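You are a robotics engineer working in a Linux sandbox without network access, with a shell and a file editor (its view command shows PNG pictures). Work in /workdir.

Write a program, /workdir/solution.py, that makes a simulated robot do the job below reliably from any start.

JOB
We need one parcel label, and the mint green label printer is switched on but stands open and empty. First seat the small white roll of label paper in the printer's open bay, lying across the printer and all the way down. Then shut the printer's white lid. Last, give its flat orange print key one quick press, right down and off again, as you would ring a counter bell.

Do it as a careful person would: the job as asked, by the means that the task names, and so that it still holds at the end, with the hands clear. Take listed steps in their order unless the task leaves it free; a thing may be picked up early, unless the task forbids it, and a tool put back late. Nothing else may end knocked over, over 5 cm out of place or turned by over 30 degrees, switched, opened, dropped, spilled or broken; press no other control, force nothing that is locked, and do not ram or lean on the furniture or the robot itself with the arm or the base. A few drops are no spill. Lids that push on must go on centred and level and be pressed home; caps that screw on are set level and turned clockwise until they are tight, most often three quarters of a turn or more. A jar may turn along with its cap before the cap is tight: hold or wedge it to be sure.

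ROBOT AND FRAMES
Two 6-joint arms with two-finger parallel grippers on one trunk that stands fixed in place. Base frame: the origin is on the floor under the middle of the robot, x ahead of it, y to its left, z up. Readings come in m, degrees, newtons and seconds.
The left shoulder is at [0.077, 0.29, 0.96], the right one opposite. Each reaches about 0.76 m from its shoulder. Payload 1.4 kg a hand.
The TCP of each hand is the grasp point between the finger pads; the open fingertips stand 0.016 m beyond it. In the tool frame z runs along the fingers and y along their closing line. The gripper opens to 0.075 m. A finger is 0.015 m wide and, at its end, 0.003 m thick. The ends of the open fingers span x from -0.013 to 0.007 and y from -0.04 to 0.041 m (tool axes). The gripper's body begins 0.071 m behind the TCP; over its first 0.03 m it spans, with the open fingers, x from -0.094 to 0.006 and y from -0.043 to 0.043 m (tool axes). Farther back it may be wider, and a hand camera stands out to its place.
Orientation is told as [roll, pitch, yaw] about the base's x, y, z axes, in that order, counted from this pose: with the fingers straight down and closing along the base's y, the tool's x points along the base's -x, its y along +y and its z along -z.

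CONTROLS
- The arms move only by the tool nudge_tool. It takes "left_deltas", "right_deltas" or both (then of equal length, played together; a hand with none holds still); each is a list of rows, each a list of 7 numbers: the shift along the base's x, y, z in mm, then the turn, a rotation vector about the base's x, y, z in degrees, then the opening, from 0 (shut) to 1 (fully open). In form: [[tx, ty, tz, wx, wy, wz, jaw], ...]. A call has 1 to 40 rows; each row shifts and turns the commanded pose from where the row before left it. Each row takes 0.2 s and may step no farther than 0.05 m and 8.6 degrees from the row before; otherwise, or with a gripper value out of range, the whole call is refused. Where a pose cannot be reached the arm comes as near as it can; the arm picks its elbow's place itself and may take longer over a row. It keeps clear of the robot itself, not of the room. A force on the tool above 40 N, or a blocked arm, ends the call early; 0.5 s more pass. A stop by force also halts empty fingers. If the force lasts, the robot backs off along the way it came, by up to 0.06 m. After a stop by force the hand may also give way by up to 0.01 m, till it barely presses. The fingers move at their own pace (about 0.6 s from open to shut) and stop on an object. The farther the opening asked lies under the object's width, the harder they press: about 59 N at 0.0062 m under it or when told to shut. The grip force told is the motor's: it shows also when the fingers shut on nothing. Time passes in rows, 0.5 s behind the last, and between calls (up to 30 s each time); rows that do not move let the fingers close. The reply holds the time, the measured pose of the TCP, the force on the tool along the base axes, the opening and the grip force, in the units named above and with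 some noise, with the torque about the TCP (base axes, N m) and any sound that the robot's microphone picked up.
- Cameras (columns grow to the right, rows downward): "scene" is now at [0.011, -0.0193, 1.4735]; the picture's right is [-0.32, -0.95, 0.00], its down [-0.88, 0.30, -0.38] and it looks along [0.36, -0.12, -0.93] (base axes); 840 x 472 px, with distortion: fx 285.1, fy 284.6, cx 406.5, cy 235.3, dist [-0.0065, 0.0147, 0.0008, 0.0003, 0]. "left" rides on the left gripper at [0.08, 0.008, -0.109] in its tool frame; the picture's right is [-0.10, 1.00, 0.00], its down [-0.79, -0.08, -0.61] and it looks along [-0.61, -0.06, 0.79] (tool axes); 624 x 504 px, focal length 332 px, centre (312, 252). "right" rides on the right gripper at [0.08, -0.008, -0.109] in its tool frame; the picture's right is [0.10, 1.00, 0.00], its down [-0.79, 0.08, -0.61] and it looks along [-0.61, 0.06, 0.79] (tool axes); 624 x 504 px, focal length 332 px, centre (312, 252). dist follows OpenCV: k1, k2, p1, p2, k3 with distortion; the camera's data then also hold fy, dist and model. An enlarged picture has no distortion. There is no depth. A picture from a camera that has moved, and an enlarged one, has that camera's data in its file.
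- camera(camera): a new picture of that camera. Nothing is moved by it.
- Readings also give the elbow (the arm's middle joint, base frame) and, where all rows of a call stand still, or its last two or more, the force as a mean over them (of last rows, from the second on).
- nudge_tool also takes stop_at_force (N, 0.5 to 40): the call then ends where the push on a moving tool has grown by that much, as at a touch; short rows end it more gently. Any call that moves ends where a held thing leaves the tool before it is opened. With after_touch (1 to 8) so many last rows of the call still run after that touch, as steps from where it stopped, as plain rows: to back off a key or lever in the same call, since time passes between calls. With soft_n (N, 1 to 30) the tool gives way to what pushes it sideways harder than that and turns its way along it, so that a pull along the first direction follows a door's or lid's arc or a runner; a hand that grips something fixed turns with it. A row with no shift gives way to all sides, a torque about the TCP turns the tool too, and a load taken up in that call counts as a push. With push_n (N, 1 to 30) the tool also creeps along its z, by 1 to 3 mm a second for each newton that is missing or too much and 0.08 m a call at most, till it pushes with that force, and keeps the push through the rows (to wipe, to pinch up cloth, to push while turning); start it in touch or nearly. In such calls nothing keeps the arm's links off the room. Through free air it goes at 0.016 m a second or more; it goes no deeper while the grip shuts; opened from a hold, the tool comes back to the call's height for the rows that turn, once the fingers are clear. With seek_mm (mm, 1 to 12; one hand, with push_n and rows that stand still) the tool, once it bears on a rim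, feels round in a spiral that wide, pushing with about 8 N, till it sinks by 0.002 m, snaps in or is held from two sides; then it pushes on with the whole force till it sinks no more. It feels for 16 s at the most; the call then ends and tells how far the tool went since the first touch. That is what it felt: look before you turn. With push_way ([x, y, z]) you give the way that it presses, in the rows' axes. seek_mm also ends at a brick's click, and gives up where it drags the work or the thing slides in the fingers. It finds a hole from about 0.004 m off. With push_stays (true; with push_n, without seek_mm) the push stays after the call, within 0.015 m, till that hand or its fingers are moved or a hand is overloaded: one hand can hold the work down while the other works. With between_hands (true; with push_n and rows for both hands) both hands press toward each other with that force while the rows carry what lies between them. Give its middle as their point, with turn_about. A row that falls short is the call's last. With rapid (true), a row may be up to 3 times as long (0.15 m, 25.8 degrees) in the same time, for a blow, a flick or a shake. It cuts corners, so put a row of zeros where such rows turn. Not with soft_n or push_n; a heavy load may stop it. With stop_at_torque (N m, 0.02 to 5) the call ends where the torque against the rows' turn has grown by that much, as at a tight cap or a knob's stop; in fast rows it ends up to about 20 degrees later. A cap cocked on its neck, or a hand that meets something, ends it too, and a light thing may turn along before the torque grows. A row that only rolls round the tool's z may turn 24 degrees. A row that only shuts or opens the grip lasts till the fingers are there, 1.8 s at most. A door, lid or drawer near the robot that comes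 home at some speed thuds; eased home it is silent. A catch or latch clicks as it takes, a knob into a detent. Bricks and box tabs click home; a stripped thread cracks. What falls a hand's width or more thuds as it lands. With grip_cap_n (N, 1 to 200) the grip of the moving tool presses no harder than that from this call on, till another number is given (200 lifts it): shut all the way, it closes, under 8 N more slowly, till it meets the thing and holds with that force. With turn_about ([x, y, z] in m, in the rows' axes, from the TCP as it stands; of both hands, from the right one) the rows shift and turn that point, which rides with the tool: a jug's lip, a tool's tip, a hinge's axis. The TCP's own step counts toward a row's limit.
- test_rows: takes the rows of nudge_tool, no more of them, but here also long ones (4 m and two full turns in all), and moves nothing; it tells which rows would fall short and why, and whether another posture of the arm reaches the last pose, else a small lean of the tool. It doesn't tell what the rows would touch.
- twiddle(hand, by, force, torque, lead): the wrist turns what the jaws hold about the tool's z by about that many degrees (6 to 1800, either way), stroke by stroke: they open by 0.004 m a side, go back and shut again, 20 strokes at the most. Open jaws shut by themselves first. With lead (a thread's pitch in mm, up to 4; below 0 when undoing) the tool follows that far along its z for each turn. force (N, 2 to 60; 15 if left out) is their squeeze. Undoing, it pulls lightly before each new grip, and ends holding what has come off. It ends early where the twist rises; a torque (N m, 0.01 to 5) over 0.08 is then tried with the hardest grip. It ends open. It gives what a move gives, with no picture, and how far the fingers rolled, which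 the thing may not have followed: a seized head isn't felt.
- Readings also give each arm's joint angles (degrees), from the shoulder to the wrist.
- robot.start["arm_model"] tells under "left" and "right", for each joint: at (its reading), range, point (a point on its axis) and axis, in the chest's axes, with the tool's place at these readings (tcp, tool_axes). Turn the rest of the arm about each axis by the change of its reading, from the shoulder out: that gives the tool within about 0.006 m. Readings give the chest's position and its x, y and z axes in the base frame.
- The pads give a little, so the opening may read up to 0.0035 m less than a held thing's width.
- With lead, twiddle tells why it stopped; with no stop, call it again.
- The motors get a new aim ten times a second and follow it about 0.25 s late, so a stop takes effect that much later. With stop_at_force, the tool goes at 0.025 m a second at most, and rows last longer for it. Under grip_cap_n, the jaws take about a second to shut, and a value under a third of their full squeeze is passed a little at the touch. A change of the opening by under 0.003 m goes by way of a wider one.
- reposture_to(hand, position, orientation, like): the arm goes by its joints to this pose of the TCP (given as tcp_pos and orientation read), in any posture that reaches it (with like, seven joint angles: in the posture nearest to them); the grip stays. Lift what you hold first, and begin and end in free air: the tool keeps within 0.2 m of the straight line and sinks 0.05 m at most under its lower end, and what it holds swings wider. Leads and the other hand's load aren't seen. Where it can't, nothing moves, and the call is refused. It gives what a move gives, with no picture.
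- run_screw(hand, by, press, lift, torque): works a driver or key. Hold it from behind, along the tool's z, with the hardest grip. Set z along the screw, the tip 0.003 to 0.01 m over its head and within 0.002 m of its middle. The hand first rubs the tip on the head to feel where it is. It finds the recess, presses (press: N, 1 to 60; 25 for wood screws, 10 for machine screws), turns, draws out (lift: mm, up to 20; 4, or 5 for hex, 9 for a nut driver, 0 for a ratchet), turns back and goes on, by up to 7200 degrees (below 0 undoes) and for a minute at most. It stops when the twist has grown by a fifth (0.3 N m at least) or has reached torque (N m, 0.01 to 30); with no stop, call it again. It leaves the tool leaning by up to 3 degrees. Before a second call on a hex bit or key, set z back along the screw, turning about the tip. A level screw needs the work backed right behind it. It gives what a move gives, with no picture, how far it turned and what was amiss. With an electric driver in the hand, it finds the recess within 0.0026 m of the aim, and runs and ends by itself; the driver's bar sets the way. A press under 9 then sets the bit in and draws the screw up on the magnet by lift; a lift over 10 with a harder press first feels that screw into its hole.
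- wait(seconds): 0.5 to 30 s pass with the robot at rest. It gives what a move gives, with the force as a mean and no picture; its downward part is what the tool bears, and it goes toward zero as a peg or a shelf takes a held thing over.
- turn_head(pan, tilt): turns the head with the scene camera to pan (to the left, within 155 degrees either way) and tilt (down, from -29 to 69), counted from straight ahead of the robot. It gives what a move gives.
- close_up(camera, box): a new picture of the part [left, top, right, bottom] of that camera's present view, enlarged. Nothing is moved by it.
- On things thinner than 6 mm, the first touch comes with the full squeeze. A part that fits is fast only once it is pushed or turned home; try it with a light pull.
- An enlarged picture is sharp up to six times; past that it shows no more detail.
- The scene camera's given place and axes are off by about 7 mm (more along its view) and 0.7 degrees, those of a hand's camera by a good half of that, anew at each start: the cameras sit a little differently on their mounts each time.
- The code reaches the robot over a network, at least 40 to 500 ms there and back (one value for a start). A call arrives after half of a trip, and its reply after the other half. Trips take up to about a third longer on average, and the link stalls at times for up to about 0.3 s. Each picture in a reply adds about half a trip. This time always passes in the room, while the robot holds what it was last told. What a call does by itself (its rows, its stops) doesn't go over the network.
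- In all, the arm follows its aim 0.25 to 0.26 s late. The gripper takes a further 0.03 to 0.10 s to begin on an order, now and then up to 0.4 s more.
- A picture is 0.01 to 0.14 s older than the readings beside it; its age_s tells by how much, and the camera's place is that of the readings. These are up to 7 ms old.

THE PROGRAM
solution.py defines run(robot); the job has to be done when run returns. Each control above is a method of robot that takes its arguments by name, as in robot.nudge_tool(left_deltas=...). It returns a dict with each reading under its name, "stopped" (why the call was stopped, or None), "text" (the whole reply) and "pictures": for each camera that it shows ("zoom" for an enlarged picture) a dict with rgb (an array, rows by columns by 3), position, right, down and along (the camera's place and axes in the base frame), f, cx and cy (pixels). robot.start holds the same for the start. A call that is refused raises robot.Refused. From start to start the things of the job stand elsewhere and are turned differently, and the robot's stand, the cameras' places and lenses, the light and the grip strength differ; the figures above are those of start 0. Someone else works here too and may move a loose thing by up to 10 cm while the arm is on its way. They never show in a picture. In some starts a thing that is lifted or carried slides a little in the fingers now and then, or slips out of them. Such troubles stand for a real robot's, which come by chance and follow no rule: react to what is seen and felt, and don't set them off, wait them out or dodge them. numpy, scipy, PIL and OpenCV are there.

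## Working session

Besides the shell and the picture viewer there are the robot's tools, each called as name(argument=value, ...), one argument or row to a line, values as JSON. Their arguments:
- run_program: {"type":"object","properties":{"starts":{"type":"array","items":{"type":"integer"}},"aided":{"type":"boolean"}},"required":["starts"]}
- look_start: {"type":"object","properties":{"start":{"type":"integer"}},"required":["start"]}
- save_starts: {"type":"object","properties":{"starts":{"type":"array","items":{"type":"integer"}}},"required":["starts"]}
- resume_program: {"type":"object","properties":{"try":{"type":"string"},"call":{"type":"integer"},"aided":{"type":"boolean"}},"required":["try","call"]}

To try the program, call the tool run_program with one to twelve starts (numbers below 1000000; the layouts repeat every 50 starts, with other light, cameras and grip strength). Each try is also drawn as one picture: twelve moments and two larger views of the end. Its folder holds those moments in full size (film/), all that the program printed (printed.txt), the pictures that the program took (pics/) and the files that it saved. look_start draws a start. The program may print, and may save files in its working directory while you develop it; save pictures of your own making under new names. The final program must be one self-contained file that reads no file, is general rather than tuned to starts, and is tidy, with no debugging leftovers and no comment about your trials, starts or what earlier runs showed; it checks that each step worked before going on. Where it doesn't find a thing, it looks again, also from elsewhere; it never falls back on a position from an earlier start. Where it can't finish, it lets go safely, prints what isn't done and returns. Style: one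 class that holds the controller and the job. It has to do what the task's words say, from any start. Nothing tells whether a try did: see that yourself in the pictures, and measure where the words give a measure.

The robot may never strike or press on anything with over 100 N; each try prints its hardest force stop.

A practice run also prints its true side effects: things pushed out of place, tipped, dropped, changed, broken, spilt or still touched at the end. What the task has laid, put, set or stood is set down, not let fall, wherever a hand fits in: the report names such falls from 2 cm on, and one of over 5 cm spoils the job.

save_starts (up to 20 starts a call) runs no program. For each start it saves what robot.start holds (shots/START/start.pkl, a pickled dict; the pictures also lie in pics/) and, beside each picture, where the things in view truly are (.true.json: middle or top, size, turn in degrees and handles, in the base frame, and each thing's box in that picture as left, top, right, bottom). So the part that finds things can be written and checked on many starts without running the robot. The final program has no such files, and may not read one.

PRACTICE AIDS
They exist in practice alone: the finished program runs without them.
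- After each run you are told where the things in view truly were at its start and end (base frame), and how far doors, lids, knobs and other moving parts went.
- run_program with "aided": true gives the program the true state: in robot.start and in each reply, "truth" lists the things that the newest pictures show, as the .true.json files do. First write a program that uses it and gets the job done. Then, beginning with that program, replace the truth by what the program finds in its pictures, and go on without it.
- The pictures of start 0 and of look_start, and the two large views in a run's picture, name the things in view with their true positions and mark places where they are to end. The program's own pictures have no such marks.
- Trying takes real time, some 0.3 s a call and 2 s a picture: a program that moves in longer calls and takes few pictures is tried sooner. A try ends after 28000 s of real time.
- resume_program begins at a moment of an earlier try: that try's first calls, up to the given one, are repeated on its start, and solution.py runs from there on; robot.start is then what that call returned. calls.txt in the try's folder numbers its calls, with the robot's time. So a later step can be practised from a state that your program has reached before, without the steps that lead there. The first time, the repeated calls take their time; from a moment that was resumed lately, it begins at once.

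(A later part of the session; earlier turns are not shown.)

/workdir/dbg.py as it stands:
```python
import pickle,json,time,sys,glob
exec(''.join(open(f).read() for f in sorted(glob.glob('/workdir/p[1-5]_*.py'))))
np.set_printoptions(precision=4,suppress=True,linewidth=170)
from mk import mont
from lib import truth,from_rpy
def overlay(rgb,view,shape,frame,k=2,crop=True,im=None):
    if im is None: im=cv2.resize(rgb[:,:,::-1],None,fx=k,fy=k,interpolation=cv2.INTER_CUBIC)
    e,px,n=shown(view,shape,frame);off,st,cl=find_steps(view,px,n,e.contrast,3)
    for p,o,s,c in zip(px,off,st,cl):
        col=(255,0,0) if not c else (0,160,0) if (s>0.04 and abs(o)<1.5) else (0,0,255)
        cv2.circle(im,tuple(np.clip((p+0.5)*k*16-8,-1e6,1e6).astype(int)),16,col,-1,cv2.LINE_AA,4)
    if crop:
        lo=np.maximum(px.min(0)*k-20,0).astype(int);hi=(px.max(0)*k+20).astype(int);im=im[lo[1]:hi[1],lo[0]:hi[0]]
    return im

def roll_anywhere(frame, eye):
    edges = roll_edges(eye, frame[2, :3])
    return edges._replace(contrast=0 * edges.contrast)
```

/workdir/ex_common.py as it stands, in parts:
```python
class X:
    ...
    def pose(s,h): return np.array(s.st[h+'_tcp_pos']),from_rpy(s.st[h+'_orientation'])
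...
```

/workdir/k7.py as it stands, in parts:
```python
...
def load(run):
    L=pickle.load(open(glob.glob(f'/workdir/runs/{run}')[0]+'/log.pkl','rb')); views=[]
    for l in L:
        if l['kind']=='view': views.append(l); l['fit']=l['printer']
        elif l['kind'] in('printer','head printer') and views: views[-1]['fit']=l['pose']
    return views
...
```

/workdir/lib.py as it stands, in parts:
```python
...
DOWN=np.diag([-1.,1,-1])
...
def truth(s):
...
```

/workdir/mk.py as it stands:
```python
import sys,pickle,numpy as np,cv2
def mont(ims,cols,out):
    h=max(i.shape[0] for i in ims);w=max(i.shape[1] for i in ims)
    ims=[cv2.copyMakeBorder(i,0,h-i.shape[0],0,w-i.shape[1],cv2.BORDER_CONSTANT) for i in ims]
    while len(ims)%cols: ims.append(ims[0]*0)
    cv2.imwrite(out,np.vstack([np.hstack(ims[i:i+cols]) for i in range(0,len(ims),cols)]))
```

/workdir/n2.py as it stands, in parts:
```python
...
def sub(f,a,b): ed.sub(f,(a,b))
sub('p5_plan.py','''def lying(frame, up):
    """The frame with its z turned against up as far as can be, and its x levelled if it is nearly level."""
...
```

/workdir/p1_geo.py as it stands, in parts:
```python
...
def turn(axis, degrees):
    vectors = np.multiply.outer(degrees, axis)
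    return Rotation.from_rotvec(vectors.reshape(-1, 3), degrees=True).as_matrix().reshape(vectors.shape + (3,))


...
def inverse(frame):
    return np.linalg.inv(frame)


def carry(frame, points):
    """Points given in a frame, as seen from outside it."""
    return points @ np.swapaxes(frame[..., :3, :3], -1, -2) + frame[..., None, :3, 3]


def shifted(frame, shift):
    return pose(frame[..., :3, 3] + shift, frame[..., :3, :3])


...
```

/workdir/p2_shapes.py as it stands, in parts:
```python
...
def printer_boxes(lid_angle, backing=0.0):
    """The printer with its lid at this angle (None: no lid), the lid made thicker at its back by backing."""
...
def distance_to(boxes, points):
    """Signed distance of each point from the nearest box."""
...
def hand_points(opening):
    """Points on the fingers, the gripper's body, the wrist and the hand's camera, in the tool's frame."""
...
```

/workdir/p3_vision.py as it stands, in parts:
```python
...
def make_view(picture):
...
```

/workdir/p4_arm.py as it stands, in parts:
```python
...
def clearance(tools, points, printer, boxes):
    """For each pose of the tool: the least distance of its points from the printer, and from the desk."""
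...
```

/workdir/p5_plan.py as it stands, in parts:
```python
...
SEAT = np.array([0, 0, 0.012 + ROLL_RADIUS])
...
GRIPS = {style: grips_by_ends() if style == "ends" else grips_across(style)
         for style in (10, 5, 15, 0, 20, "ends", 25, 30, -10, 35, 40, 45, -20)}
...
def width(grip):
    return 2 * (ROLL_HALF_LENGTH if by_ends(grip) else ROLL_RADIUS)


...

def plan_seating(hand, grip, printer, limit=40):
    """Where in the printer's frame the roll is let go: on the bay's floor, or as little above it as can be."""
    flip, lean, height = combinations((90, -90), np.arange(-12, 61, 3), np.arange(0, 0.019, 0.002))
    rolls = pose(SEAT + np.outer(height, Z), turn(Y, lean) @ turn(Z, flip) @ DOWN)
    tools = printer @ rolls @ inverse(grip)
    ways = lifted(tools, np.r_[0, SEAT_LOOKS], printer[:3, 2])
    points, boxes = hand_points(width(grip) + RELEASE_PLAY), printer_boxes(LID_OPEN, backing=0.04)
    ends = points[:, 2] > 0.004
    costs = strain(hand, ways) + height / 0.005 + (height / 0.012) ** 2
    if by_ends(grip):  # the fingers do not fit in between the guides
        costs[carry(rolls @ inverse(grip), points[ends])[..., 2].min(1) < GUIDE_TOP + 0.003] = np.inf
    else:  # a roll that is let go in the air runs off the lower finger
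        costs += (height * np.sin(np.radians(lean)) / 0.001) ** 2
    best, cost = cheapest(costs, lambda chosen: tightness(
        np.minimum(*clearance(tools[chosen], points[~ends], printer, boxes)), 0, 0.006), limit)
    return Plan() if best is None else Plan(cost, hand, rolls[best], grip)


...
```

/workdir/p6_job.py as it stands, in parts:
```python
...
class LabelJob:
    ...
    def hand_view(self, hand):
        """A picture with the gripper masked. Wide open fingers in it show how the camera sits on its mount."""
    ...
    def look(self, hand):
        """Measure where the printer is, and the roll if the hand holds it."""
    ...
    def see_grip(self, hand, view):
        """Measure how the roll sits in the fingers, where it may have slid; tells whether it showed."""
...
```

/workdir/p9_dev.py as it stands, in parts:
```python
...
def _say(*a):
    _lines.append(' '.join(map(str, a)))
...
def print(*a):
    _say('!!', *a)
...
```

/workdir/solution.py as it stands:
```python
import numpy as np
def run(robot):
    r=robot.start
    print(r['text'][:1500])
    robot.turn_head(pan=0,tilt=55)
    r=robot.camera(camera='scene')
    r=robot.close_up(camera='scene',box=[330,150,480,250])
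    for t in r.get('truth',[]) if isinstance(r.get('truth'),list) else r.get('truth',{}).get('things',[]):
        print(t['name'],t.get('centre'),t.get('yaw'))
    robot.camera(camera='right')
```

View /workdir/v/b163.png

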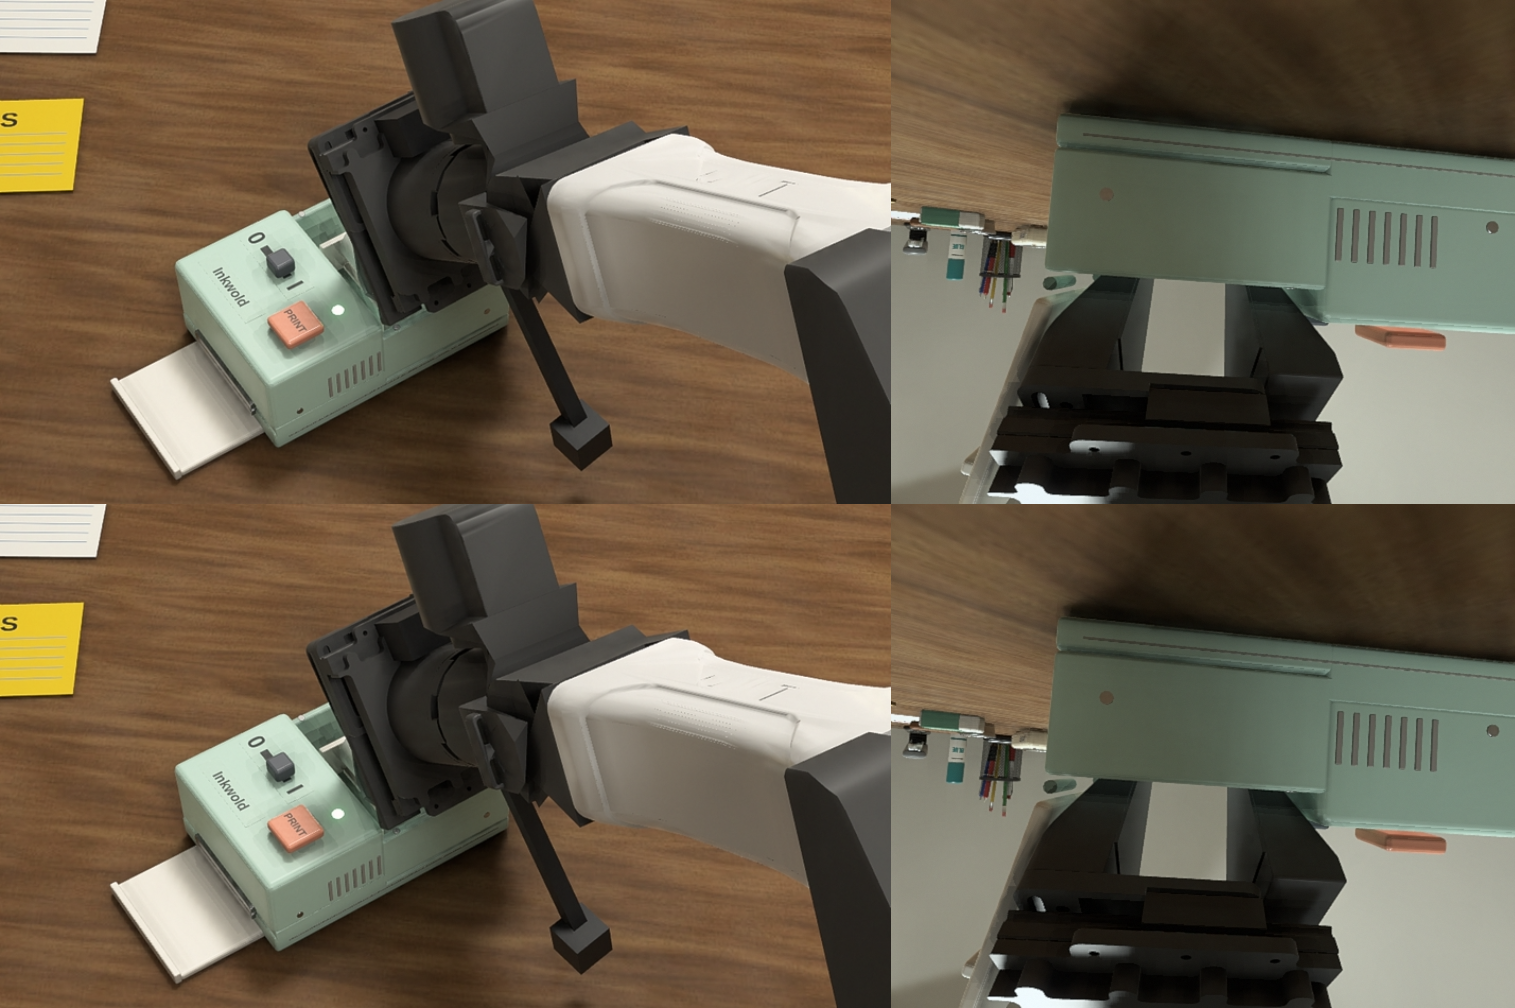

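```bash
cd /workdir && cat p9_dev.py | head -90; cat mkdev.sh; cat runs/062_start163/pics/058_right.json; cat k7.py
```

```text
import pickle as _pk, time as _tm
np.set_printoptions(precision=1, suppress=True, linewidth=170)
_Base = LabelJob
_LOG = []
_lines = ['']
_truth = {}
def _say(*a):
    _lines.append(' '.join(map(str, a)))
_print = print
def print(*a):
    _say('!!', *a)
_best_fit = best_fit
def best_fit(*a, **k):
    f = _best_fit(*a, **k); _lines[-1] += f' <{f.match:.2f}/{f.count}>'; return f
_inked = shows_label
def shows_label(v, p):
    s = _inked(v, p); _say('INK', s); return s
class _Robot:
    def __init__(s, r): s.r, s.start, s.Refused = r, r.start, r.Refused
    def __getattr__(s, n):
        def call(**k):
            out = getattr(s.r, n)(**k)
            if n in ('camera', 'close_up'):
                t = out.get('truth') or []
                _truth.clear(); _truth.update({x['name']: x for x in (t['things'] if isinstance(t, dict) else t)})
            return out
        return call
class LabelJob(_Base):
    def follow(self, hand, poses, **o):
        before = self.aim[hand]
        try: super().follow(hand, poses, **o)
        finally:
            r = self.reading; t = self.tool(hand); p = poses[-1]
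            _LOG.append(dict(kind='move', hand=hand, start=before, poses=np.array(poses), tool=t, opts=o, reading={k: v for k, v in r.items() if k != 'pictures'}))
            extra = [l[:110] for l in r['text'].split('\n') if not l.startswith(('left_', 'right_', 'chest', 'head', 'time', 'left joints', 'right joints', 'stops so far', 'stopped in'))]
            _say(f"  t{r['time_s']} {hand[0]} n{len(poses)} d", np.round((p[:3, 3] - before[:3, 3]) * 1e3).astype(int), 'Fz', r[hand + '_ft_force'][2], 'op', r[hand + '_opening'], 'e', round(r[hand + '_joint angles'][3]), (r['stopped'] or '')[:90], extra or '')
    def steer(self, hand, poses, *a, **k):
        m = super().steer(hand, poses, *a, **k); _lines[-1] += ' miss ' + str(m * 1e3); return m
    def zoom(self, *a, **k):
        v = super().zoom(*a, **k); self._log(v, 'zoom', None); return v
    def head_views(self, *a):
        for v in super().head_views(*a):
            self._log(v, 'head', None); yield v
    def _log(self, v, hand, tool):
        _LOG.append(dict(kind='view', hand=hand, camera=v.camera, focal=v.focal, centre=v.centre, rgb=cv2.imencode('.png', v.rgb.round().astype(np.uint8))[1], clear=cv2.imencode('.png', v.clear)[1], tool=tool, grip=self.grip if hand == self.holder else None, lid=self.lid, t=self.reading['time_s'], printer=self.printer, truth=dict(_truth), opening=self.reading.get(hand + '_opening')))
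        _say('view', sum(l['kind'] == 'view' for l in _LOG) - 1, hand, round(self.mount_match.get(hand, 0), 2) or '')
    def hand_view(self, hand):
        v = super().hand_view(hand); self._log(v, hand, self.tool(hand)); return v
    def note(self, what, f, show=True, **k):
        _LOG.append(dict(kind=what, pose=f, **k))
        if show: _lines[-1] += f' {what} {f[:3, 3] * 1e3} y{heading(f):.1f} {np.degrees(f[2, :2])}'
    def true_roll(self):
        if 'thermal label roll' in _truth and 'printer roll bay' in _truth:
            b = _truth['printer roll bay']; d = np.array(_truth['thermal label roll']['centre']) - (*b['top'][:2], 0.75)
            y = b['yaw'] - 90; y += 180 * round((heading(self.printer) - y) / 180)
            return 'true ' + str(turn(Z, -y) @ d * 1e3)
        return ''
    def see_printer(self, hand, *a, **k):
        super().see_printer(hand, *a, **k); f = self.printer; self.note('printer', f)
        if hand != self.holder: _lines[-1] += ' tip ' + str(carry(inverse(f) @ self.tool(hand), FINGERTIP[None])[0] * 1e3)
    def see_roll(self, *a, **k):
        f = super().see_roll(*a, **k); self.note('roll', f); return f
    def see_roll_on_printer(self, *a, **k):
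        f = super().see_roll_on_printer(*a, **k)
        if f is not None: self.note('seated', f, False, printer=self.printer); g = inverse(self.printer) @ f; _say('    BAY', g[:3, 3] * 1e3, np.degrees(g[[0, 2], 0]), self.seated, self.true_roll())
        return f
    def see_grip(self, hand, *a, **k):
        r = super().see_grip(hand, *a, **k); self.note('grip', self.grip); _lines[-1] += '' if r else ' UNSEEN'
        f = inverse(self.printer) @ self.tool(hand) @ self.grip; _say('    ROLL', f[:3, 3] * 1e3, np.degrees(f[[0, 2], 0]), self.true_roll()); return r
    def survey(self, *a, **k):
        super().survey(*a, **k); self.note('head printer', self.printer, lid=self.lid); _lines[-1] += f' lid {self.lid}'
    def spot_roll(self, *a, **k):
        f = super().spot_roll(*a, **k)
        if f is not None: self.note('head roll', f)
        return f
def _wrap(name):
    def f(self, *a, **k):
        _say('==', name, *[x for x in a if isinstance(x, (str, int))]); return getattr(_Base, name)(self, *a, **k)
    setattr(LabelJob, name, f)
for _n in ('pick', 'seat', 'lay_down', 'shut_lid', 'tap_key', 'peer_at'): _wrap(_n)
def run(robot):
    job = LabelJob(_Robot(robot))
    try:
        job.run()
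    finally:
        _pk.dump(_LOG, open('log.pkl', 'wb')); open('dev.txt', 'w').write('\n'.join(_lines) + '\n')
cd /workdir; cat p[1-6]_*.py p9_dev.py $1 > solution.py; python3 -c "import ast;ast.parse(open('solution.py').read())"
{"position": [0.5084, -0.046, 0.8003], "right": [-0.6155, 0.7823, -0.0958], "down": [-0.0614, 0.0736, 0.9954], "along": [0.7858, 0.6184, 0.0027], "f": 332.3, "cx": 312.0, "cy": 252.0, "age_s": 0.03}import sys; sys.argv=['','059_start3']
from dbg import *
def load(run):
    L=pickle.load(open(glob.glob(f'/workdir/runs/{run}')[0]+'/log.pkl','rb')); views=[]
    for l in L:
        if l['kind']=='view': views.append(l); l['fit']=l['printer']
        elif l['kind'] in('printer','head printer') and views: views[-1]['fit']=l['pose']
    return views
def getview(l):
    rgb=cv2.imdecode(l['rgb'],1).astype(np.float32)
    return View(l['camera'],l['focal'],l['centre'],rgb,features(rgb),cv2.imdecode(l['clear'],0))
if __name__=='__main__':
    ims=[]
    for s,idx in ((3,(8,13)),(7,(14,17)),(9,(8,11)),(29,(12,16))):
        V=load(f'059_start{s}')
        for i in idx:
            im=getview(V[i]).rgb.astype(np.uint8)[:,:,::-1].copy(); im=cv2.resize(im,(480,int(480*im.shape[0]/im.shape[1])))
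            cv2.putText(im,f'{s}:{i}',(5,20),0,0.7,(0,255,255),2); ims.append(im)
    mont(ims[::2]+ims[1::2],4,'/workdir/v/k7.png')
```

```bash
cd /workdir && cat > xr.py <<'E'
_letgo0 = LabelJob.let_go
def _letgo(self, hand):
    tool = inverse(self.printer) @ self.tool(hand)
    if np.linalg.norm(tool[:2, 3]) < 0.04:
        pts = hand_points(width(self.grip) + RELEASE_PLAY); pts = pts[pts[:, 2] <= 0.004]
        loc = carry(tool, pts); b = printer_boxes(LID_OPEN)
        out = []
        for name, i in (('head', 1), ('w+', 2), ('w-', 3), ('lid', 13)):
            d = distance_to(Boxes(*(c[i:i + 1] for c in b)), loc); out.append(f'{name} {d.min() * 1e3:.1f} @{pts[d.argmin()] * 1e3}')
        _say('RELEASE', tool[:3, 3] * 1e3, 'z', tool[:3, 2] * 100, *out)
    _letgo0(self, hand)
LabelJob.let_go = _letgo
E
sh mkdev.sh xr.py; grep -h -A3 "^    ROLL" /dev/null; python3 - <<'E'
import glob,re,pickle,numpy as np
# all past releases: asked against reached opening
n=0
for f in sorted(glob.glob('/workdir/runs/0[3-6]*/log.pkl')):
    try: L=pickle.load(open(f,'rb'))
    except Exception: continue
    prev=None
    for l in L:
        if l['kind']!='move': continue
        h=l['hand'];r=l['reading']
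        if prev is not None and prev[h+'_finger_force']>15 and 0.025<prev[h+'_opening']<0.06 and r[h+'_finger_force']<10 and len(l['poses'])==1:
            n+=1
            want=0.038 if prev[h+'_opening']<0.04 else 0.058
            dt=r['time_s']-prev['time_s']
            if r[h+'_opening']<want-0.0008: print(f.split('/')[-2],h,prev[h+'_opening'],r[h+'_opening'],'dt %.1f'%dt,r[h+'_orientation'])
        prev=r
print(n)
E
```

```text
037_start104 left 0.0308 0.0361 dt 2.0 [3.7, -24.9, 71.9]
037_start107 right 0.0308 0.0359 dt 1.2 [3.1, -23.5, 33.0]
037_start110 right 0.0311 0.0359 dt 1.5 [2.5, -13.9, 48.9]
037_start114 right 0.0308 0.0363 dt 1.6 [-2.3, -20.8, 9.5]
037_start119 left 0.031 0.0359 dt 2.0 [-0.5, -5.1, -24.7]
037_start121 right 0.0309 0.036 dt 1.0 [2.4, -14.6, 60.2]
037_start123 left 0.0313 0.0365 dt 1.1 [3.7, -7.7, -68.5]
037_start128 right 0.031 0.036 dt 1.2 [4.4, -28.4, -5.7]
037_start131 right 0.0314 0.0353 dt 1.2 [1.1, -31.3, 49.5]
037_start135 right 0.0306 0.0364 dt 1.6 [2.7, -21.0, 52.4]
055_start122 left 0.0314 0.0371 dt 2.1 [-6.9, -33.6, -35.0]
055_start125 right 0.0516 0.0571 dt 1.0 [-0.4, 0.2, -50.2]
170
```

run_program(
  starts=[163,13,63],
  aided=true,
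)

```text
start 163: the program ran to its end; ended at 95 s after 57 calls; force stops 0; side effects: none; picture: runs/066_start163/film.png
truly, at the start (base frame, m): thermal label roll middle [0.601, -0.145, 0.766], turned 99.0 degrees; printer roll bay top [0.624, 0.032, 0.762], turned -145.0 degrees; printer roll lid middle [0.655, -0.012, 0.846], turned to 105.0 degrees (shut 0.0, open 105.0); print key middle [0.557, 0.079, 0.813], slid to -0.0 (shut 0.0, open 0.002); printer power switch middle [0.599, 0.089, 0.813], slid to 0.012 (shut 0.0, open 0.012); label printer middle [0.591, 0.08, 0.779], turned -145.0 degrees
truly, at the end (base frame, m): printer roll bay top [0.625, 0.032, 0.762], turned -145.0 degrees; printer roll lid middle [0.626, 0.031, 0.802], turned to -0.0 degrees (shut 0.0, open 105.0); print key middle [0.558, 0.079, 0.814], slid to -0.0 (shut 0.0, open 0.002)
truly, parts that move: printer roll lid turns from 0 (shut) to 105 (open) degrees: 105 at the start, -0 to 105 on the way, -0 at the end; print key slides from 0 (shut) to 2 (open) mm: -0 at the start, -0 to -0 on the way, -0 at the end; printer power switch slides from 0 (shut) to 12 (open) mm: 12 at the start, 12 to 12 on the way, 12 at the end; wax warmer switch slides from 0 (shut) to 12 (open) mm: 0 at the start, 0 to 0 on the way, 0 at the end

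start 13: the program ran to its end; ended at 185 s after 122 calls; force stops 0; side effects: none; picture: runs/066_start13/film.png
truly, at the start (base frame, m): thermal label roll middle [0.601, -0.145, 0.766], turned 99.0 degrees; printer roll bay top [0.624, 0.032, 0.762], turned -145.0 degrees; printer roll lid middle [0.655, -0.012, 0.846], turned to 105.0 degrees (shut 0.0, open 105.0); print key middle [0.557, 0.079, 0.813], slid to -0.0 (shut 0.0, open 0.002); printer power switch middle [0.599, 0.089, 0.813], slid to 0.012 (shut 0.0, open 0.012); label printer middle [0.591, 0.08, 0.779], turned -145.0 degrees
truly, at the end (base frame, m): printer roll bay top [0.626, 0.032, 0.762], turned -145.0 degrees; printer roll lid middle [0.626, 0.031, 0.802], turned to -0.0 degrees (shut 0.0, open 105.0); print key middle [0.558, 0.079, 0.814], slid to -0.0 (shut 0.0, open 0.002)
truly, parts that move: printer roll lid turns from 0 (shut) to 105 (open) degrees: 105 at the start, -0 to 105 on the way, -0 at the end; print key slides from 0 (shut) to 2 (open) mm: -0 at the start, -0 to -0 on the way, -0 at the end; printer power switch slides from 0 (shut) to 12 (open) mm: 12 at the start, 12 to 12 on the way, 12 at the end; wax warmer switch slides from 0 (shut) to 12 (open) mm: 0 at the start, 0 to 0 on the way, 0 at the end

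start 63: the program ran to its end; ended at 97 s after 58 calls; force stops 0; side effects: none; picture: runs/066_start63/film.png
truly, at the start (base frame, m): thermal label roll middle [0.601, -0.145, 0.766], turned 99.0 degrees; printer roll bay top [0.624, 0.032, 0.762], turned -145.0 degrees; printer roll lid middle [0.655, -0.012, 0.846], turned to 105.0 degrees (shut 0.0, open 105.0); print key middle [0.557, 0.079, 0.813], slid to -0.0 (shut 0.0, open 0.002); printer power switch middle [0.599, 0.089, 0.813], slid to 0.012 (shut 0.0, open 0.012); label printer middle [0.591, 0.08, 0.779], turned -145.0 degrees
truly, at the end (base frame, m): printer roll bay top [0.625, 0.032, 0.762], turned -145.0 degrees; printer roll lid middle [0.625, 0.031, 0.802], turned to -0.0 degrees (shut 0.0, open 105.0); print key middle [0.557, 0.078, 0.814], slid to -0.0 (shut 0.0, open 0.002)
truly, parts that move: printer roll lid turns from 0 (shut) to 105 (open) degrees: 105 at the start, -0 to 105 on the way, -0 at the end; print key slides from 0 (shut) to 2 (open) mm: -0 at the start, -0 to -0 on the way, -0 at the end; printer power switch slides from 0 (shut) to 12 (open) mm: 12 at the start, 12 to 12 on the way, 12 at the end; wax warmer switch slides from 0 (shut) to 12 (open) mm: 0 at the start, 0 to 0 on the way, 0 at the end
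```

```bash
cd /workdir && for s in 163 13 63; do echo "#### $s"; awk '/== pick/{p=1} /== shut_lid/{p=0} p' runs/066_start$s/dev.txt | cut -c1-250 | grep -E "==|!!|ROLL|RELEASE|BAY|grip|op 0.03[3-9]" | sed 's/view [0-9]* right//' | cut -c1-220; done
```

```text
#### 163
== pick right 45
 0.95 grip [-2.1  0.1 11.9] y-0.7 [-42.   -0.3]
    ROLL [-126.4  132.2   51.6] [-52.   2.] true [-125.7  130.8   48. ]
== seat right
 0.95 <0.75/445> printer [632.2  45.5 759.8] y124.6 [-1.1 -3.2] grip [-1.5  0.3 13.1] y-0.9 [-43.8  -0.4]
    ROLL [ -4.6  23.1 133.1] [0.1 6.1] true [ -6.1  22.6 132. ]
 0.95 <0.73/275> printer [626.4  44.6 762.2] y124.1 [-1.3 -3. ] grip [-1.5  0.3 13.2] y-0.9 [-43.9  -0.4]
    ROLL [-3.6 -6.  78.8] [-0.3  0.2] true [-3.4 -4.9 80. ]
 0.95 grip [-1.1  0.3 12.8] y-1.0 [-43.9  -0.5]
    ROLL [ 1.4 -0.  55.4] [0.1 0.6] true [ 0.2 -1.4 57. ]
 0.95 grip [-0.6  0.3 12.2] y-0.8 [-43.9  -0.4]
    ROLL [ 0.6  0.5 42.9] [-0.1  0.2] true [ 1.1 -2.  45. ]
RELEASE [ 0.5 12.5 37.2] z [ -0.4 -75.8 -65.3] head 1.5 @[  8.   34.7 -37. ] w+ 6.0 @[  8.  -31.2 -28.5] w- 45.3 @[-15.5  22.8   2.5] lid 4.0 @[-10.  -42.3 -54. ]
  t30.8 r n1 d [0 0 0] Fz 1.4 op 0.0373 e 65  
  t32.2 r n4 d [ 1  3 53] Fz -1.4 op 0.0385 e 63   miss [ 0.7 -0.2 -2.7]
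    BAY [-2.2 -0.7 27.8] [ 0.2 -0.5] True true [-2.  -1.1 28. ]
  t37.9 r n22 d [-367 -480  151] Fz 1.9 op 0.0385 e 100   miss [2.6 3.1 0.6]
#### 13
== pick right ends
 0.97 grip [ 4.9 -0.2 17.5] y89.2 [0.7 0. ]
    ROLL [-131.4  123.6   52.6] [51.6 -1.2] true [-133.1  123.7   51. ]
== lay_down right 45
 0.97 grip [ 5.1 -0.2 17.4] y89.0 [1. 0.]
    ROLL [ 11.9 189.8  49.2] [-14.6  -0. ] true [  8.7 186.8  55. ]
== pick left ends
view 12 left 0.99 grip [ 3.5  0.1 13.5] y91.1 [-0.9  0. ]
    ROLL [ 14.4 187.9  55.5] [-17.6   1.2] true [ 12.6 185.3  53. ]
== seat left
view 13 left 0.99 printer [631.3  18.6 759.8] y125.5 [-2.8 -2.6] grip [ 3.4  0.1 13.6] y91.2 [-1.1  0. ]
    ROLL [ -6.    1.5 106.6] [-0.5 -2.2] true [ -6.1   1.8 106. ]
view 14 left 0.99 printer [629.8  18.8 760.6] y125.7 [-2.4 -3.1] grip [ 3.6  0.1 13.5] y91.2 [-1.2  0. ]
    ROLL [ 5.9  1.5 64.4] [ 0.2 -1.6] true [ 3.9  2.1 64. ]
view 15 left 0.99 printer [629.3  18.2 761.1] y125.9 [-2.5 -2.9] grip [ 3.7  0.2 13.4] y91.0 [-1.4  0. ]
    ROLL [-2.5 -2.8 62.3] [-0.   0.9] true [-3.1 -2.7 61. ]
view 16 left 0.99 printer [628.3  17.7 759.7] y125.6 [-2.6 -3. ] grip [ 3.7  0.2 13.4] y91.0 [-1.4  0. ] UNSEEN
    ROLL [ 2.1 -0.2 55.3] [ 0.3 -0.2] true [ 0.  0. 55.]
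!! Setback: the printer is not where it was.
== lay_down left 10
view 18 left 0.99 grip [ 3.5  0.1 13.5] y90.9 [-1.4  0. ]
    ROLL [200.2  58.8  60.9] [23.3 -1.7] true [194.6  65.2  59. ]
== pick left ends
view 24 left 0.99 grip [ 5.8  0.  16.1] y90.5 [-0.8  0. ]
    ROLL [198.5  68.6  52.1] [23.6  0.6] true [196.8  64.9  51. ]
== seat left
view 25 left 0.99 <0.81/253> printer [629.7  19.4 758.8] y125.4 [-2.  -2.4] grip [ 5.9  0.  16. ] y90.5 [-1.  0.]
    ROLL [ 0.4 -6.3 93.7] [-0.3 -2. ] true [ 1.2 -7.  93. ]
view 26 left 0.99 printer [629.4  18.5 760.6] y125.4 [-2.3 -2.7] grip [ 6.   0.1 15.8] y90.4 [-1.4  0. ]
    ROLL [ 3.1  0.  69.7] [ 0.2 -0.9] true [ 2.8  0.5 69. ]
view 27 left 0.99 printer [628.1  17.9 759.3] y125.4 [-2.3 -2.8] grip [ 6.1  0.1 15.8] y90.3 [-1.5 -0. ]
    ROLL [ 2.6 -0.2 58. ] [ 0.2 -0.5] true [ 2.2 -0.3 57. ]
view 28 left 0.99 printer [627.3  18.4 759.5] y125.7 [-2.2 -2.8] grip [ 6.1  0.1 15.8] y90.3 [-1.5 -0. ] UNSEEN
    ROLL [-0.1 -1.  44.8] [-0.3  0.2] true [ 0.2 -1.4 44. ]
RELEASE [ 7.3  0.5 54.5] z [-70.6   2.  -70.8] head 12.0 @[  8.  -37.6 -20. ] w+ 11.7 @[  8.  -33.5  -2. ] w- 12.3 @[ 8.  34.5 -6.5] lid 34.4 @[-15.5  32.8   2.5]
    BAY [ 2.   2.5 27.3] [-0.1 -0.5] True true [ 2.3  3.3 28. ]
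#### 63
== pick right 45
 0.92 <0.97/95> grip [-4.5  0.4 11.8] y-1.5 [-42.4  -0.7]
    ROLL [-124.9  135.    50.9] [-52.1   2.7] true [-124.   133.2   48. ]
== seat right
 0.92 <0.67/332> <0.81/403> printer [627.3  42.8 760.1] y124.2 [-1.7 -2.4] grip [-4.5  0.4 12.3] y-1.5 [-42.8  -0.7]
    ROLL [ -5.1  -3.2 113.4] [-0.2  3.2] true [ -5.9  -3.2 113. ]
 0.92 <0.73/276> printer [626.6  43.1 762.3] y123.9 [-1.6 -2.9] grip [-4.7  0.4 12.6] y-1.3 [-42.8  -0.6]
    ROLL [-0.6  0.1 74. ] [-0.2  1. ] true [-0.8  0.6 74. ]
 0.92 grip [-4.5  0.3 12.5] y-1.2 [-42.8  -0.6]
    ROLL [-0.3 -0.4 57.9] [0.1 0.2] true [-2.  -1.1 59. ]
 0.92 grip [-3.9  0.3 11.9] y-1.1 [-42.7  -0.5]
    ROLL [-1.3  1.3 44.7] [ 0.3 -0. ] true [-2.  -1.1 45. ]
RELEASE [ 0.8 11.2 41.2] z [ -1.1 -74.5 -66.7] head 3.3 @[  8.   34.7 -37. ] w+ 9.8 @[  8.  -31.2 -28.5] w- 44.0 @[-15.5  22.8   2.5] lid 4.9 @[ -1.  -42.3 -54. ]
  t31.8 r n1 d [0 0 0] Fz 0.0 op 0.0375 e 62  
  t33.2 r n4 d [ 1  2 54] Fz -3.7 op 0.0375 e 60   miss [2.4 0.3 0.7]
    BAY [ 1.6 -3.1 27.8] [-0.4 -0.3] True true [ 1.9 -2.5 28. ]
  t39.0 r n22 d [-367 -480  146] Fz -1.0 op 0.0375 e 100   miss [1.3 1.  2. ]
```

```bash
cd /workdir && python3 - <<'E'
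import glob,re,pickle,numpy as np
full=[];rel=[]
for f in sorted(glob.glob('/workdir/runs/0[5-6]*/log.pkl')):
    try: L=pickle.load(open(f,'rb'))
    except Exception: continue
    prev=None
    for l in L:
        if l['kind']!='move': continue
        h=l['hand'];r=l['reading']
        if prev is not None and len(l['poses'])==1 and np.allclose(l['poses'][0],l['start']) and r[h+'_opening']>prev[h+'_opening']+0.002:
            (full if r[h+'_opening']>0.065 else rel).append(r[h+'_opening'])
        prev=r
print(len(full),np.percentile(full,[0,1,5,50,95,100]))
rel=np.array(rel);a=rel[(rel<0.04)&(rel>0.03)];print(len(a),np.percentile(a,[0,1,5,50,95,100]))
E
cat > n3.py <<'E'
import sys
exec(open('dbg.py').read())
src=open('p5_plan.py').read()
G=dict(globals())
exec(src.replace('np.minimum(*clearance(tools[chosen], points[~ends], printer, boxes)), 0, 0.006), limit)','np.minimum(*clearance(shifted(tools[chosen], -0.003 * Z), points[~ends], printer, boxes)), 0, 0.005), limit)'),G)
for s in range(int(sys.argv[1]),40,2):
    O,a,rc,ry_=truth(s);P=pose(O,turn(Z,a))
    out=[]
    for f in (plan_seating,G['plan_seating']):
        pl={(h,st):f(h,GRIPS[st][0],P) for h in SIDES for st in GRIPS}
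        o=sorted(pl,key=lambda k:pl[k].cost)[:3]
        out.append(' '.join(f"{k[0][0]}{k[1]}:{pl[k].cost:.1f}/h{(pl[k].pose[2,3]-SEAT[2])*1e3:.0f}" for k in o if pl[k].hand))
    print(s,' || '.join(out),flush=True)
E
(OMP_NUM_THREADS=1 python3 n3.py 0 > n3_0.txt & OMP_NUM_THREADS=1 python3 n3.py 1 > n3_1.txt; wait); sort -n n3_0.txt n3_1.txt
```

```text
202 [0.0715 0.0743 0.0744 0.0749 0.0752 0.0754]
42 [0.0371   0.037182 0.0374   0.0379   0.0382   0.0384  ]
0 l25:1.6/h0 l30:1.7/h0 l35:2.7/h4 || l25:1.8/h2 l30:2.0/h4 l35:3.0/h6
1 r25:1.1/h0 r20:1.6/h0 r30:1.7/h0 || r25:1.3/h2 r20:1.4/h0 r30:2.0/h4
2 l25:1.5/h0 l30:1.7/h0 l20:2.6/h0 || l25:1.6/h2 l30:2.0/h4 l20:2.8/h2
3 l20:0.9/h0 l25:1.1/h0 l15:1.4/h0 || l20:0.8/h0 l25:1.2/h2 l15:1.5/h0
4 l0:0.0/h0 l5:0.1/h0 l10:0.2/h0 || l0:0.1/h0 l5:0.1/h0 l10:0.2/h0
5 r40:4.3/h6 r45:5.4/h8 l45:6.9/h2 || r40:5.1/h8 r45:6.0/h6 l45:7.3/h4
6 l15:0.4/h0 l10:0.7/h0 l20:0.8/h0 || l15:0.4/h0 l20:0.6/h0 l10:0.8/h0
7 r20:1.0/h0 r25:1.1/h0 l0:1.7/h0 || r20:0.8/h0 r25:1.2/h2 l0:1.7/h0
8 l0:0.0/h0 l5:0.1/h0 l10:0.2/h0 || l0:0.1/h0 l5:0.1/h0 l10:0.2/h0
9 rends:8.2/h14 lends:10.2/h14 || rends:8.3/h14 lends:10.9/h14
10 l0:0.0/h0 r0:0.0/h0 l5:0.1/h0 || l0:0.1/h0 r0:0.1/h0 l5:0.1/h0
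11 l30:2.0/h0 l35:2.7/h4 l40:3.7/h6 || l30:2.5/h4 l35:3.0/h6 l40:4.4/h8
12 r5:0.1/h0 r10:0.2/h0 r15:0.4/h0 || r5:0.1/h0 r10:0.2/h0 r15:0.4/h0
13 r45:5.9/h8 lends:6.3/h12 l45:19.8/h12 || lends:6.3/h12 r45:6.6/h4 l45:24.5/h16
14 l5:0.1/h0 l10:0.2/h0 l15:0.4/h0 || l5:0.1/h0 l10:0.2/h0 l15:0.4/h0
15 l0:0.0/h0 l5:0.1/h0 l10:0.2/h0 || l0:0.1/h0 l5:0.1/h0 l10:0.2/h0
16 r15:0.5/h0 r20:0.8/h0 r25:1.1/h0 || r15:0.5/h0 r20:0.6/h0 r25:1.2/h2
17 l5:0.1/h0 l0:0.1/h0 l10:0.2/h0 || l5:0.1/h0 l0:0.2/h0 l10:0.2/h0
18 l5:0.1/h0 l10:0.2/h0 l15:0.4/h0 || l5:0.1/h0 l10:0.2/h0 l15:0.4/h0
19 l0:0.0/h0 l5:0.1/h0 l10:0.2/h0 || l0:0.1/h0 l5:0.1/h0 l10:0.2/h0
20 l0:0.0/h0 l5:0.1/h0 l10:0.2/h0 || l0:0.1/h0 l5:0.1/h0 l10:0.2/h0
21 r15:0.4/h0 r10:0.7/h0 r20:0.8/h0 || r15:0.4/h0 r20:0.6/h0 r10:0.7/h0
22 l35:2.7/h4 l40:3.7/h6 l30:4.2/h0 || l35:3.0/h6 l40:4.4/h8 l30:4.9/h4
23 l10:0.2/h0 l15:0.4/h0 l20:0.8/h0 || l10:0.2/h0 l15:0.4/h0 l20:0.6/h0
24 rends:4.8/h12 lends:11.3/h16 l45:11.6/h10 || rends:4.8/h12 lends:12.4/h14 l45:13.4/h12
25 l10:0.2/h0 l15:0.4/h0 l20:0.8/h0 || l10:0.3/h0 l15:0.4/h0 l20:0.6/h0
26 l30:2.1/h0 l35:2.7/h4 l40:3.7/h6 || l30:2.6/h4 l35:3.0/h6 l40:4.4/h8
27 l0:0.0/h0 l5:0.1/h0 l10:0.2/h0 || l0:0.1/h0 l5:0.1/h0 l10:0.2/h0
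28 r35:2.9/h4 r40:3.7/h6 r45:5.4/h8 || r35:3.3/h6 r40:4.4/h8 r45:6.0/h6
29 l0:0.1/h0 l5:0.2/h0 l10:0.4/h0 || l0:0.2/h0 l5:0.3/h0 l10:0.5/h0
30 l30:1.8/h0 l35:2.7/h4 l25:2.9/h0 || l30:2.2/h4 l35:3.0/h6 l25:3.3/h2
31 r30:2.6/h0 r35:2.7/h4 r40:3.7/h6 || r35:3.0/h6 r30:3.1/h4 r40:4.4/h8
32 l5:0.1/h0 l10:0.2/h0 l15:0.4/h0 || l5:0.1/h0 l10:0.2/h0 l15:0.4/h0
33 rends:8.9/h14 || rends:9.7/h14
34 l0:0.3/h0 l5:0.5/h0 l10:0.8/h0 || l0:0.3/h0 l5:0.5/h0 l10:0.9/h0
35 l0:0.0/h0 l5:0.1/h0 l10:0.2/h0 || l0:0.1/h0 l5:0.1/h0 l10:0.2/h0
36 l5:0.1/h0 l10:0.2/h0 l15:0.4/h0 || l5:0.1/h0 l10:0.2/h0 l15:0.4/h0
37 lends:4.8/h12 l30:10.3/h4 l-10:10.6/h4 || lends:4.8/h12 l-10:12.4/h6 l30:12.7/h8
38 l0:0.0/h0 l5:0.1/h0 l10:0.2/h0 || l0:0.1/h0 l5:0.1/h0 l10:0.2/h0
39 l0:0.0/h0 l5:0.1/h0 l10:0.2/h0 || l0:0.1/h0 l5:0.1/h0 l10:0.2/h0
```

```bash
cd /workdir && cat > n4.py <<'E'
exec(open('dbg.py').read()); exec(open('p6_job.py').read())
np.set_printoptions(precision=1,suppress=True)
D='runs/061_start163/pics/'
st=pickle.load(open('shots/13/start.pkl','rb'))
def pic(path):
    j=json.load(open(path+'.json')); j={k:np.array(v) if isinstance(v,list) else v for k,v in j.items()}
    j['rgb']=cv2.imread(path+'.png')[:,:,::-1].copy(); return j
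def toolof(r): return pose(r['right_tcp_pos'],Rotation.from_euler('xyz',r['right_orientation'],degrees=True).as_matrix()@DOWN)
M=inverse(toolof(st))@make_view(st['pictures']['right']).camera
class R:
    start=dict(st)
    def camera(s,camera): return {'pictures':{'right':s.p}}
r=R(); job=LabelJob(r)
def at(path,op):
    r.p=pic(path); t=make_view(r.p).camera@inverse(M)
    job.reading=dict(st,right_tcp_pos=t[:3,3],right_orientation=Rotation.from_matrix(t[:3,:3]@DOWN).as_euler('xyz',degrees=True),right_opening=op)
O,a,_,_=truth(13); job.printer=pose(O+(0.003,0.01,0.01),turn(Z,a))
at(D+'008_right',0.075); job.hand_view('right'); print(job.mount_match)
job.holder,job.grip='right',GRIPS[45][0]
at(D+'017_right',0.0315); job.see_grip('right',job.hand_view('right'))
for n in [20,22,24,27,29,31,33,36,38,40,44,46,48,50,'runs/062_start163/pics/058_right']:
    at(D+f'{n:03d}_right' if isinstance(n,int) else n,0.0315); job.look('right')
    f=inverse(job.printer)@job.tool('right'); g=f@job.grip; p=plan_seating('right',job.grip,job.printer)
    print(str(n)[-3:],'P',job.printer[:3,3]*1e3,'tool',f[:3,3]*1e3,'grip',job.grip[:3,3]*1e3,np.degrees(job.grip[2,0]).round(),'roll',g[:3,3]*1e3,np.degrees(g[[0,2],0]),'plan %.1f h%.0f'%(p.cost,(p.pose[2,3]-SEAT[2])*1e3) if p.hand else None)
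E
python3 n4.py
```

```text
{'left': 0.0, 'right': np.float64(0.9573170731707317)}
20 P [631.2  45.5 761.5] tool [ -7.    9.9 121.8] grip [-2.6  0.  13.7] -44.0 roll [ -6.9  -1.5 113.7] [0.1 5.8] plan 5.4 h8
22 P [628.8  45.3 762.3] tool [-2.1 10.1 83.3] grip [-2.5  0.  14. ] -44.0 roll [-2.  -2.2 76.2] [-0.6  0.3] plan 5.4 h8
24 P [628.8  45.3 762.3] tool [-0.1 14.1 62.3] grip [-2.2  0.  13.6] -44.0 roll [ 0.   2.4 55.1] [-0.6  0.4] plan 5.5 h8
27 P [628.8  45.3 762.3] tool [-0.3 10.5 65.5] grip [-2.2  0.  13.6] -44.0 roll [-0.1 -1.4 58.5] [-0.6 -0.5] plan 5.5 h8
29 P [628.8  45.3 762.3] tool [ 0.4  9.7 56.4] grip [-1.8  0.  13.2] -44.0 roll [ 0.6 -1.7 49.4] [-0.8 -0.9] plan 5.5 h0
31 P [628.8  45.3 762.3] tool [-0.4  9.3 56.5] grip [-1.6  0.1 13. ] -44.0 roll [-0.2 -1.8 49.6] [-0.8 -1. ] plan 5.5 h0
33 P [628.8  45.3 762.3] tool [ 0.2  8.6 56.3] grip [-1.6  0.1 12.9] -44.0 roll [ 0.4 -2.5 49.4] [-0.8 -1.1] plan 5.5 h0
36 P [628.8  45.3 762.3] tool [-0.4  7.2 56.1] grip [-1.6  0.1 13. ] -44.0 roll [-0.2 -4.  49.3] [-0.8 -1.9] plan 5.6 h0
38 P [628.8  45.3 762.3] tool [-0.5  6.9 56.2] grip [-1.5  0.1 12.8] -44.0 roll [-0.3 -4.1 49.5] [-0.8 -2.2] plan 5.6 h6
40 P [628.8  45.3 762.3] tool [-0.3  6.5 56.8] grip [-1.4  0.1 12.7] -44.0 roll [-0.1 -4.5 50.2] [-0.8 -2.8] plan 5.6 h6
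44 P [632.2  44.6 764.4] tool [  1.   30.4 150.6] grip [-2.3  0.2 13.8] -44.0 roll [  1.4  18.3 143.6] [-1.1 -0.8] plan 5.4 h8
46 P [628.9  45.4 763.2] tool [-0.6 12.2 84.3] grip [-2.8  0.2 14.3] -44.0 roll [-0.3 -0.6 77.2] [-0.8 -0.1] plan 5.4 h8
48 P [628.9  45.4 763.2] tool [ 0.7 11.3 67.4] grip [-2.4  0.3 13.8] -44.0 roll [ 1.1 -0.9 60.5] [-1.  -0.6] plan 5.4 h8
50 P [628.9  45.4 763.2] tool [ 0.2 12.2 52.2] grip [-1.7  0.3 12.9] -44.0 roll [ 0.7  1.2 45.2] [-1.2 -0.1] plan 5.6 h6
ght P [628.9  45.4 763.2] tool [-0.1 12.1 34.9] grip [-1.7  0.3 12.9] -44.0 roll [ 0.4  1.2 27.8] [-1.2  0.2] plan 5.6 h6
```

```bash
cd /workdir && cat > n5.py <<'E'
exec(open('dbg.py').read())
np.set_printoptions(precision=1,suppress=True)
b=printer_boxes(LID_OPEN,backing=0.04)
def dense(opening):
    out=[]
    for side in (1,-1):
        for z in np.arange(-71,4,1)*MM:
            low, high, thickness = (np.interp(z, FINGER_SECTIONS[:, 0], column) for column in FINGER_SECTIONS.T[1:])
            out+=[(x,side*(opening/2+thickness),z) for x in np.linspace(low,high,12)]
    return np.array(out)
for style in (25,30,35,40,45):
  grip=GRIPS[style][0]
  for lean in (0,3):
    rows=[]
    for h in (-2,0,2,4,6,8,10,12):
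        tool=pose(SEAT+h*MM*Z,turn(Y,lean)@turn(Z,90)@DOWN)@inverse(grip)
        r=[]
        for pts in (hand_points(0.038),dense(0.038)):
            pts=pts[pts[:,2]<=0.004];loc=carry(tool,pts)
            r.append([distance_to(Boxes(*(c[i:i+1] for c in b)),loc).min()*1e3 for i in (1,13)])
        rows.append('%d: %.1f/%.1f (%.1f/%.1f)'%(h,*r[0],*r[1]))
    print(style,lean,' '.join(rows))
E
python3 n5.py
```

```text
25 0 -2: 5.8/2.2 (5.2/1.8) 0: 6.2/2.7 (6.0/2.3) 2: 6.9/3.2 (6.9/2.8) 4: 7.9/3.7 (7.7/3.3) 6: 9.2/4.2 (8.6/3.9) 8: 9.7/4.7 (9.4/4.4) 10: 10.3/5.3 (10.2/4.9) 12: 10.7/5.8 (10.7/5.4)
25 3 -2: 4.1/5.8 (2.9/5.4) 0: 4.4/6.4 (3.8/5.9) 2: 4.8/6.9 (4.8/6.4) 4: 5.7/7.4 (5.7/6.9) 6: 7.0/7.9 (6.6/7.4) 8: 8.4/8.4 (7.6/8.0) 10: 8.8/9.0 (8.5/8.5) 12: 9.5/9.5 (9.3/9.0)
30 0 -2: 4.9/1.3 (4.3/1.0) 0: 5.8/1.8 (5.2/1.5) 2: 6.2/2.4 (6.1/2.0) 4: 6.9/2.9 (6.9/2.5) 6: 8.0/3.4 (7.8/3.0) 8: 9.3/3.9 (8.7/3.6) 10: 9.8/4.4 (9.5/4.1) 12: 10.4/4.9 (10.3/4.6)
30 3 -2: 2.3/4.8 (2.0/4.4) 0: 4.0/5.4 (3.0/4.9) 2: 4.5/5.9 (3.9/5.4) 4: 5.0/6.4 (4.9/5.9) 6: 5.9/6.9 (5.9/6.5) 8: 7.1/7.4 (6.8/7.0) 10: 8.5/8.0 (7.8/7.5) 12: 9.0/8.5 (8.8/8.0)
35 0 -2: 3.2/0.4 (3.2/0.0) 0: 4.5/0.9 (4.1/0.6) 2: 5.8/1.4 (5.0/1.1) 4: 6.1/1.9 (6.0/1.6) 6: 6.9/2.4 (6.9/2.1) 8: 7.9/2.9 (7.8/2.6) 10: 9.2/3.5 (8.7/3.1) 12: 9.9/4.0 (9.6/3.7)
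35 3 -2: 0.9/3.7 (0.9/3.3) 0: 2.0/4.2 (1.9/3.8) 2: 3.6/4.7 (2.9/4.3) 4: 4.6/5.2 (3.9/4.8) 6: 5.0/5.8 (4.9/5.3) 8: 5.9/6.3 (5.9/5.9) 10: 7.1/6.8 (6.9/6.4) 12: 8.5/7.3 (7.9/6.9)
40 0 -2: 2.3/0.4 (1.8/0.0) 0: 2.8/0.9 (2.8/0.5) 2: 3.9/1.4 (3.8/1.0) 4: 5.3/1.9 (4.7/1.5) 6: 6.0/2.5 (5.7/1.9) 8: 6.7/3.0 (6.6/2.4) 10: 7.6/3.5 (7.6/2.9) 12: 8.9/4.0 (8.6/3.4)
40 3 -2: 0.8/3.2 (-0.5/2.7) 0: 0.8/3.7 (0.5/3.2) 2: 1.6/4.2 (1.6/3.7) 4: 2.9/4.7 (2.6/4.2) 6: 4.6/5.2 (3.7/4.7) 8: 5.0/5.7 (4.7/5.2) 10: 5.8/6.3 (5.8/5.7) 12: 6.9/6.8 (6.8/6.2)
45 0 -2: 0.6/1.0 (0.1/-0.3) 0: 2.3/1.4 (1.1/0.2) 2: 2.4/1.7 (2.2/0.7) 4: 3.2/2.1 (3.2/1.1) 6: 4.4/2.5 (4.2/1.6) 8: 5.9/2.9 (5.2/2.1) 10: 6.4/3.3 (6.3/2.6) 12: 7.3/3.7 (7.3/3.1)
45 3 -2: -1.8/2.9 (-2.4/2.5) 0: 0.2/3.3 (-1.2/3.0) 2: 0.9/3.7 (-0.0/3.5) 4: 1.2/4.1 (1.1/4.0) 6: 2.2/4.6 (2.2/4.5) 8: 3.7/5.1 (3.3/5.0) 10: 5.0/5.5 (4.4/5.5) 12: 5.6/6.0 (5.5/6.0)
```

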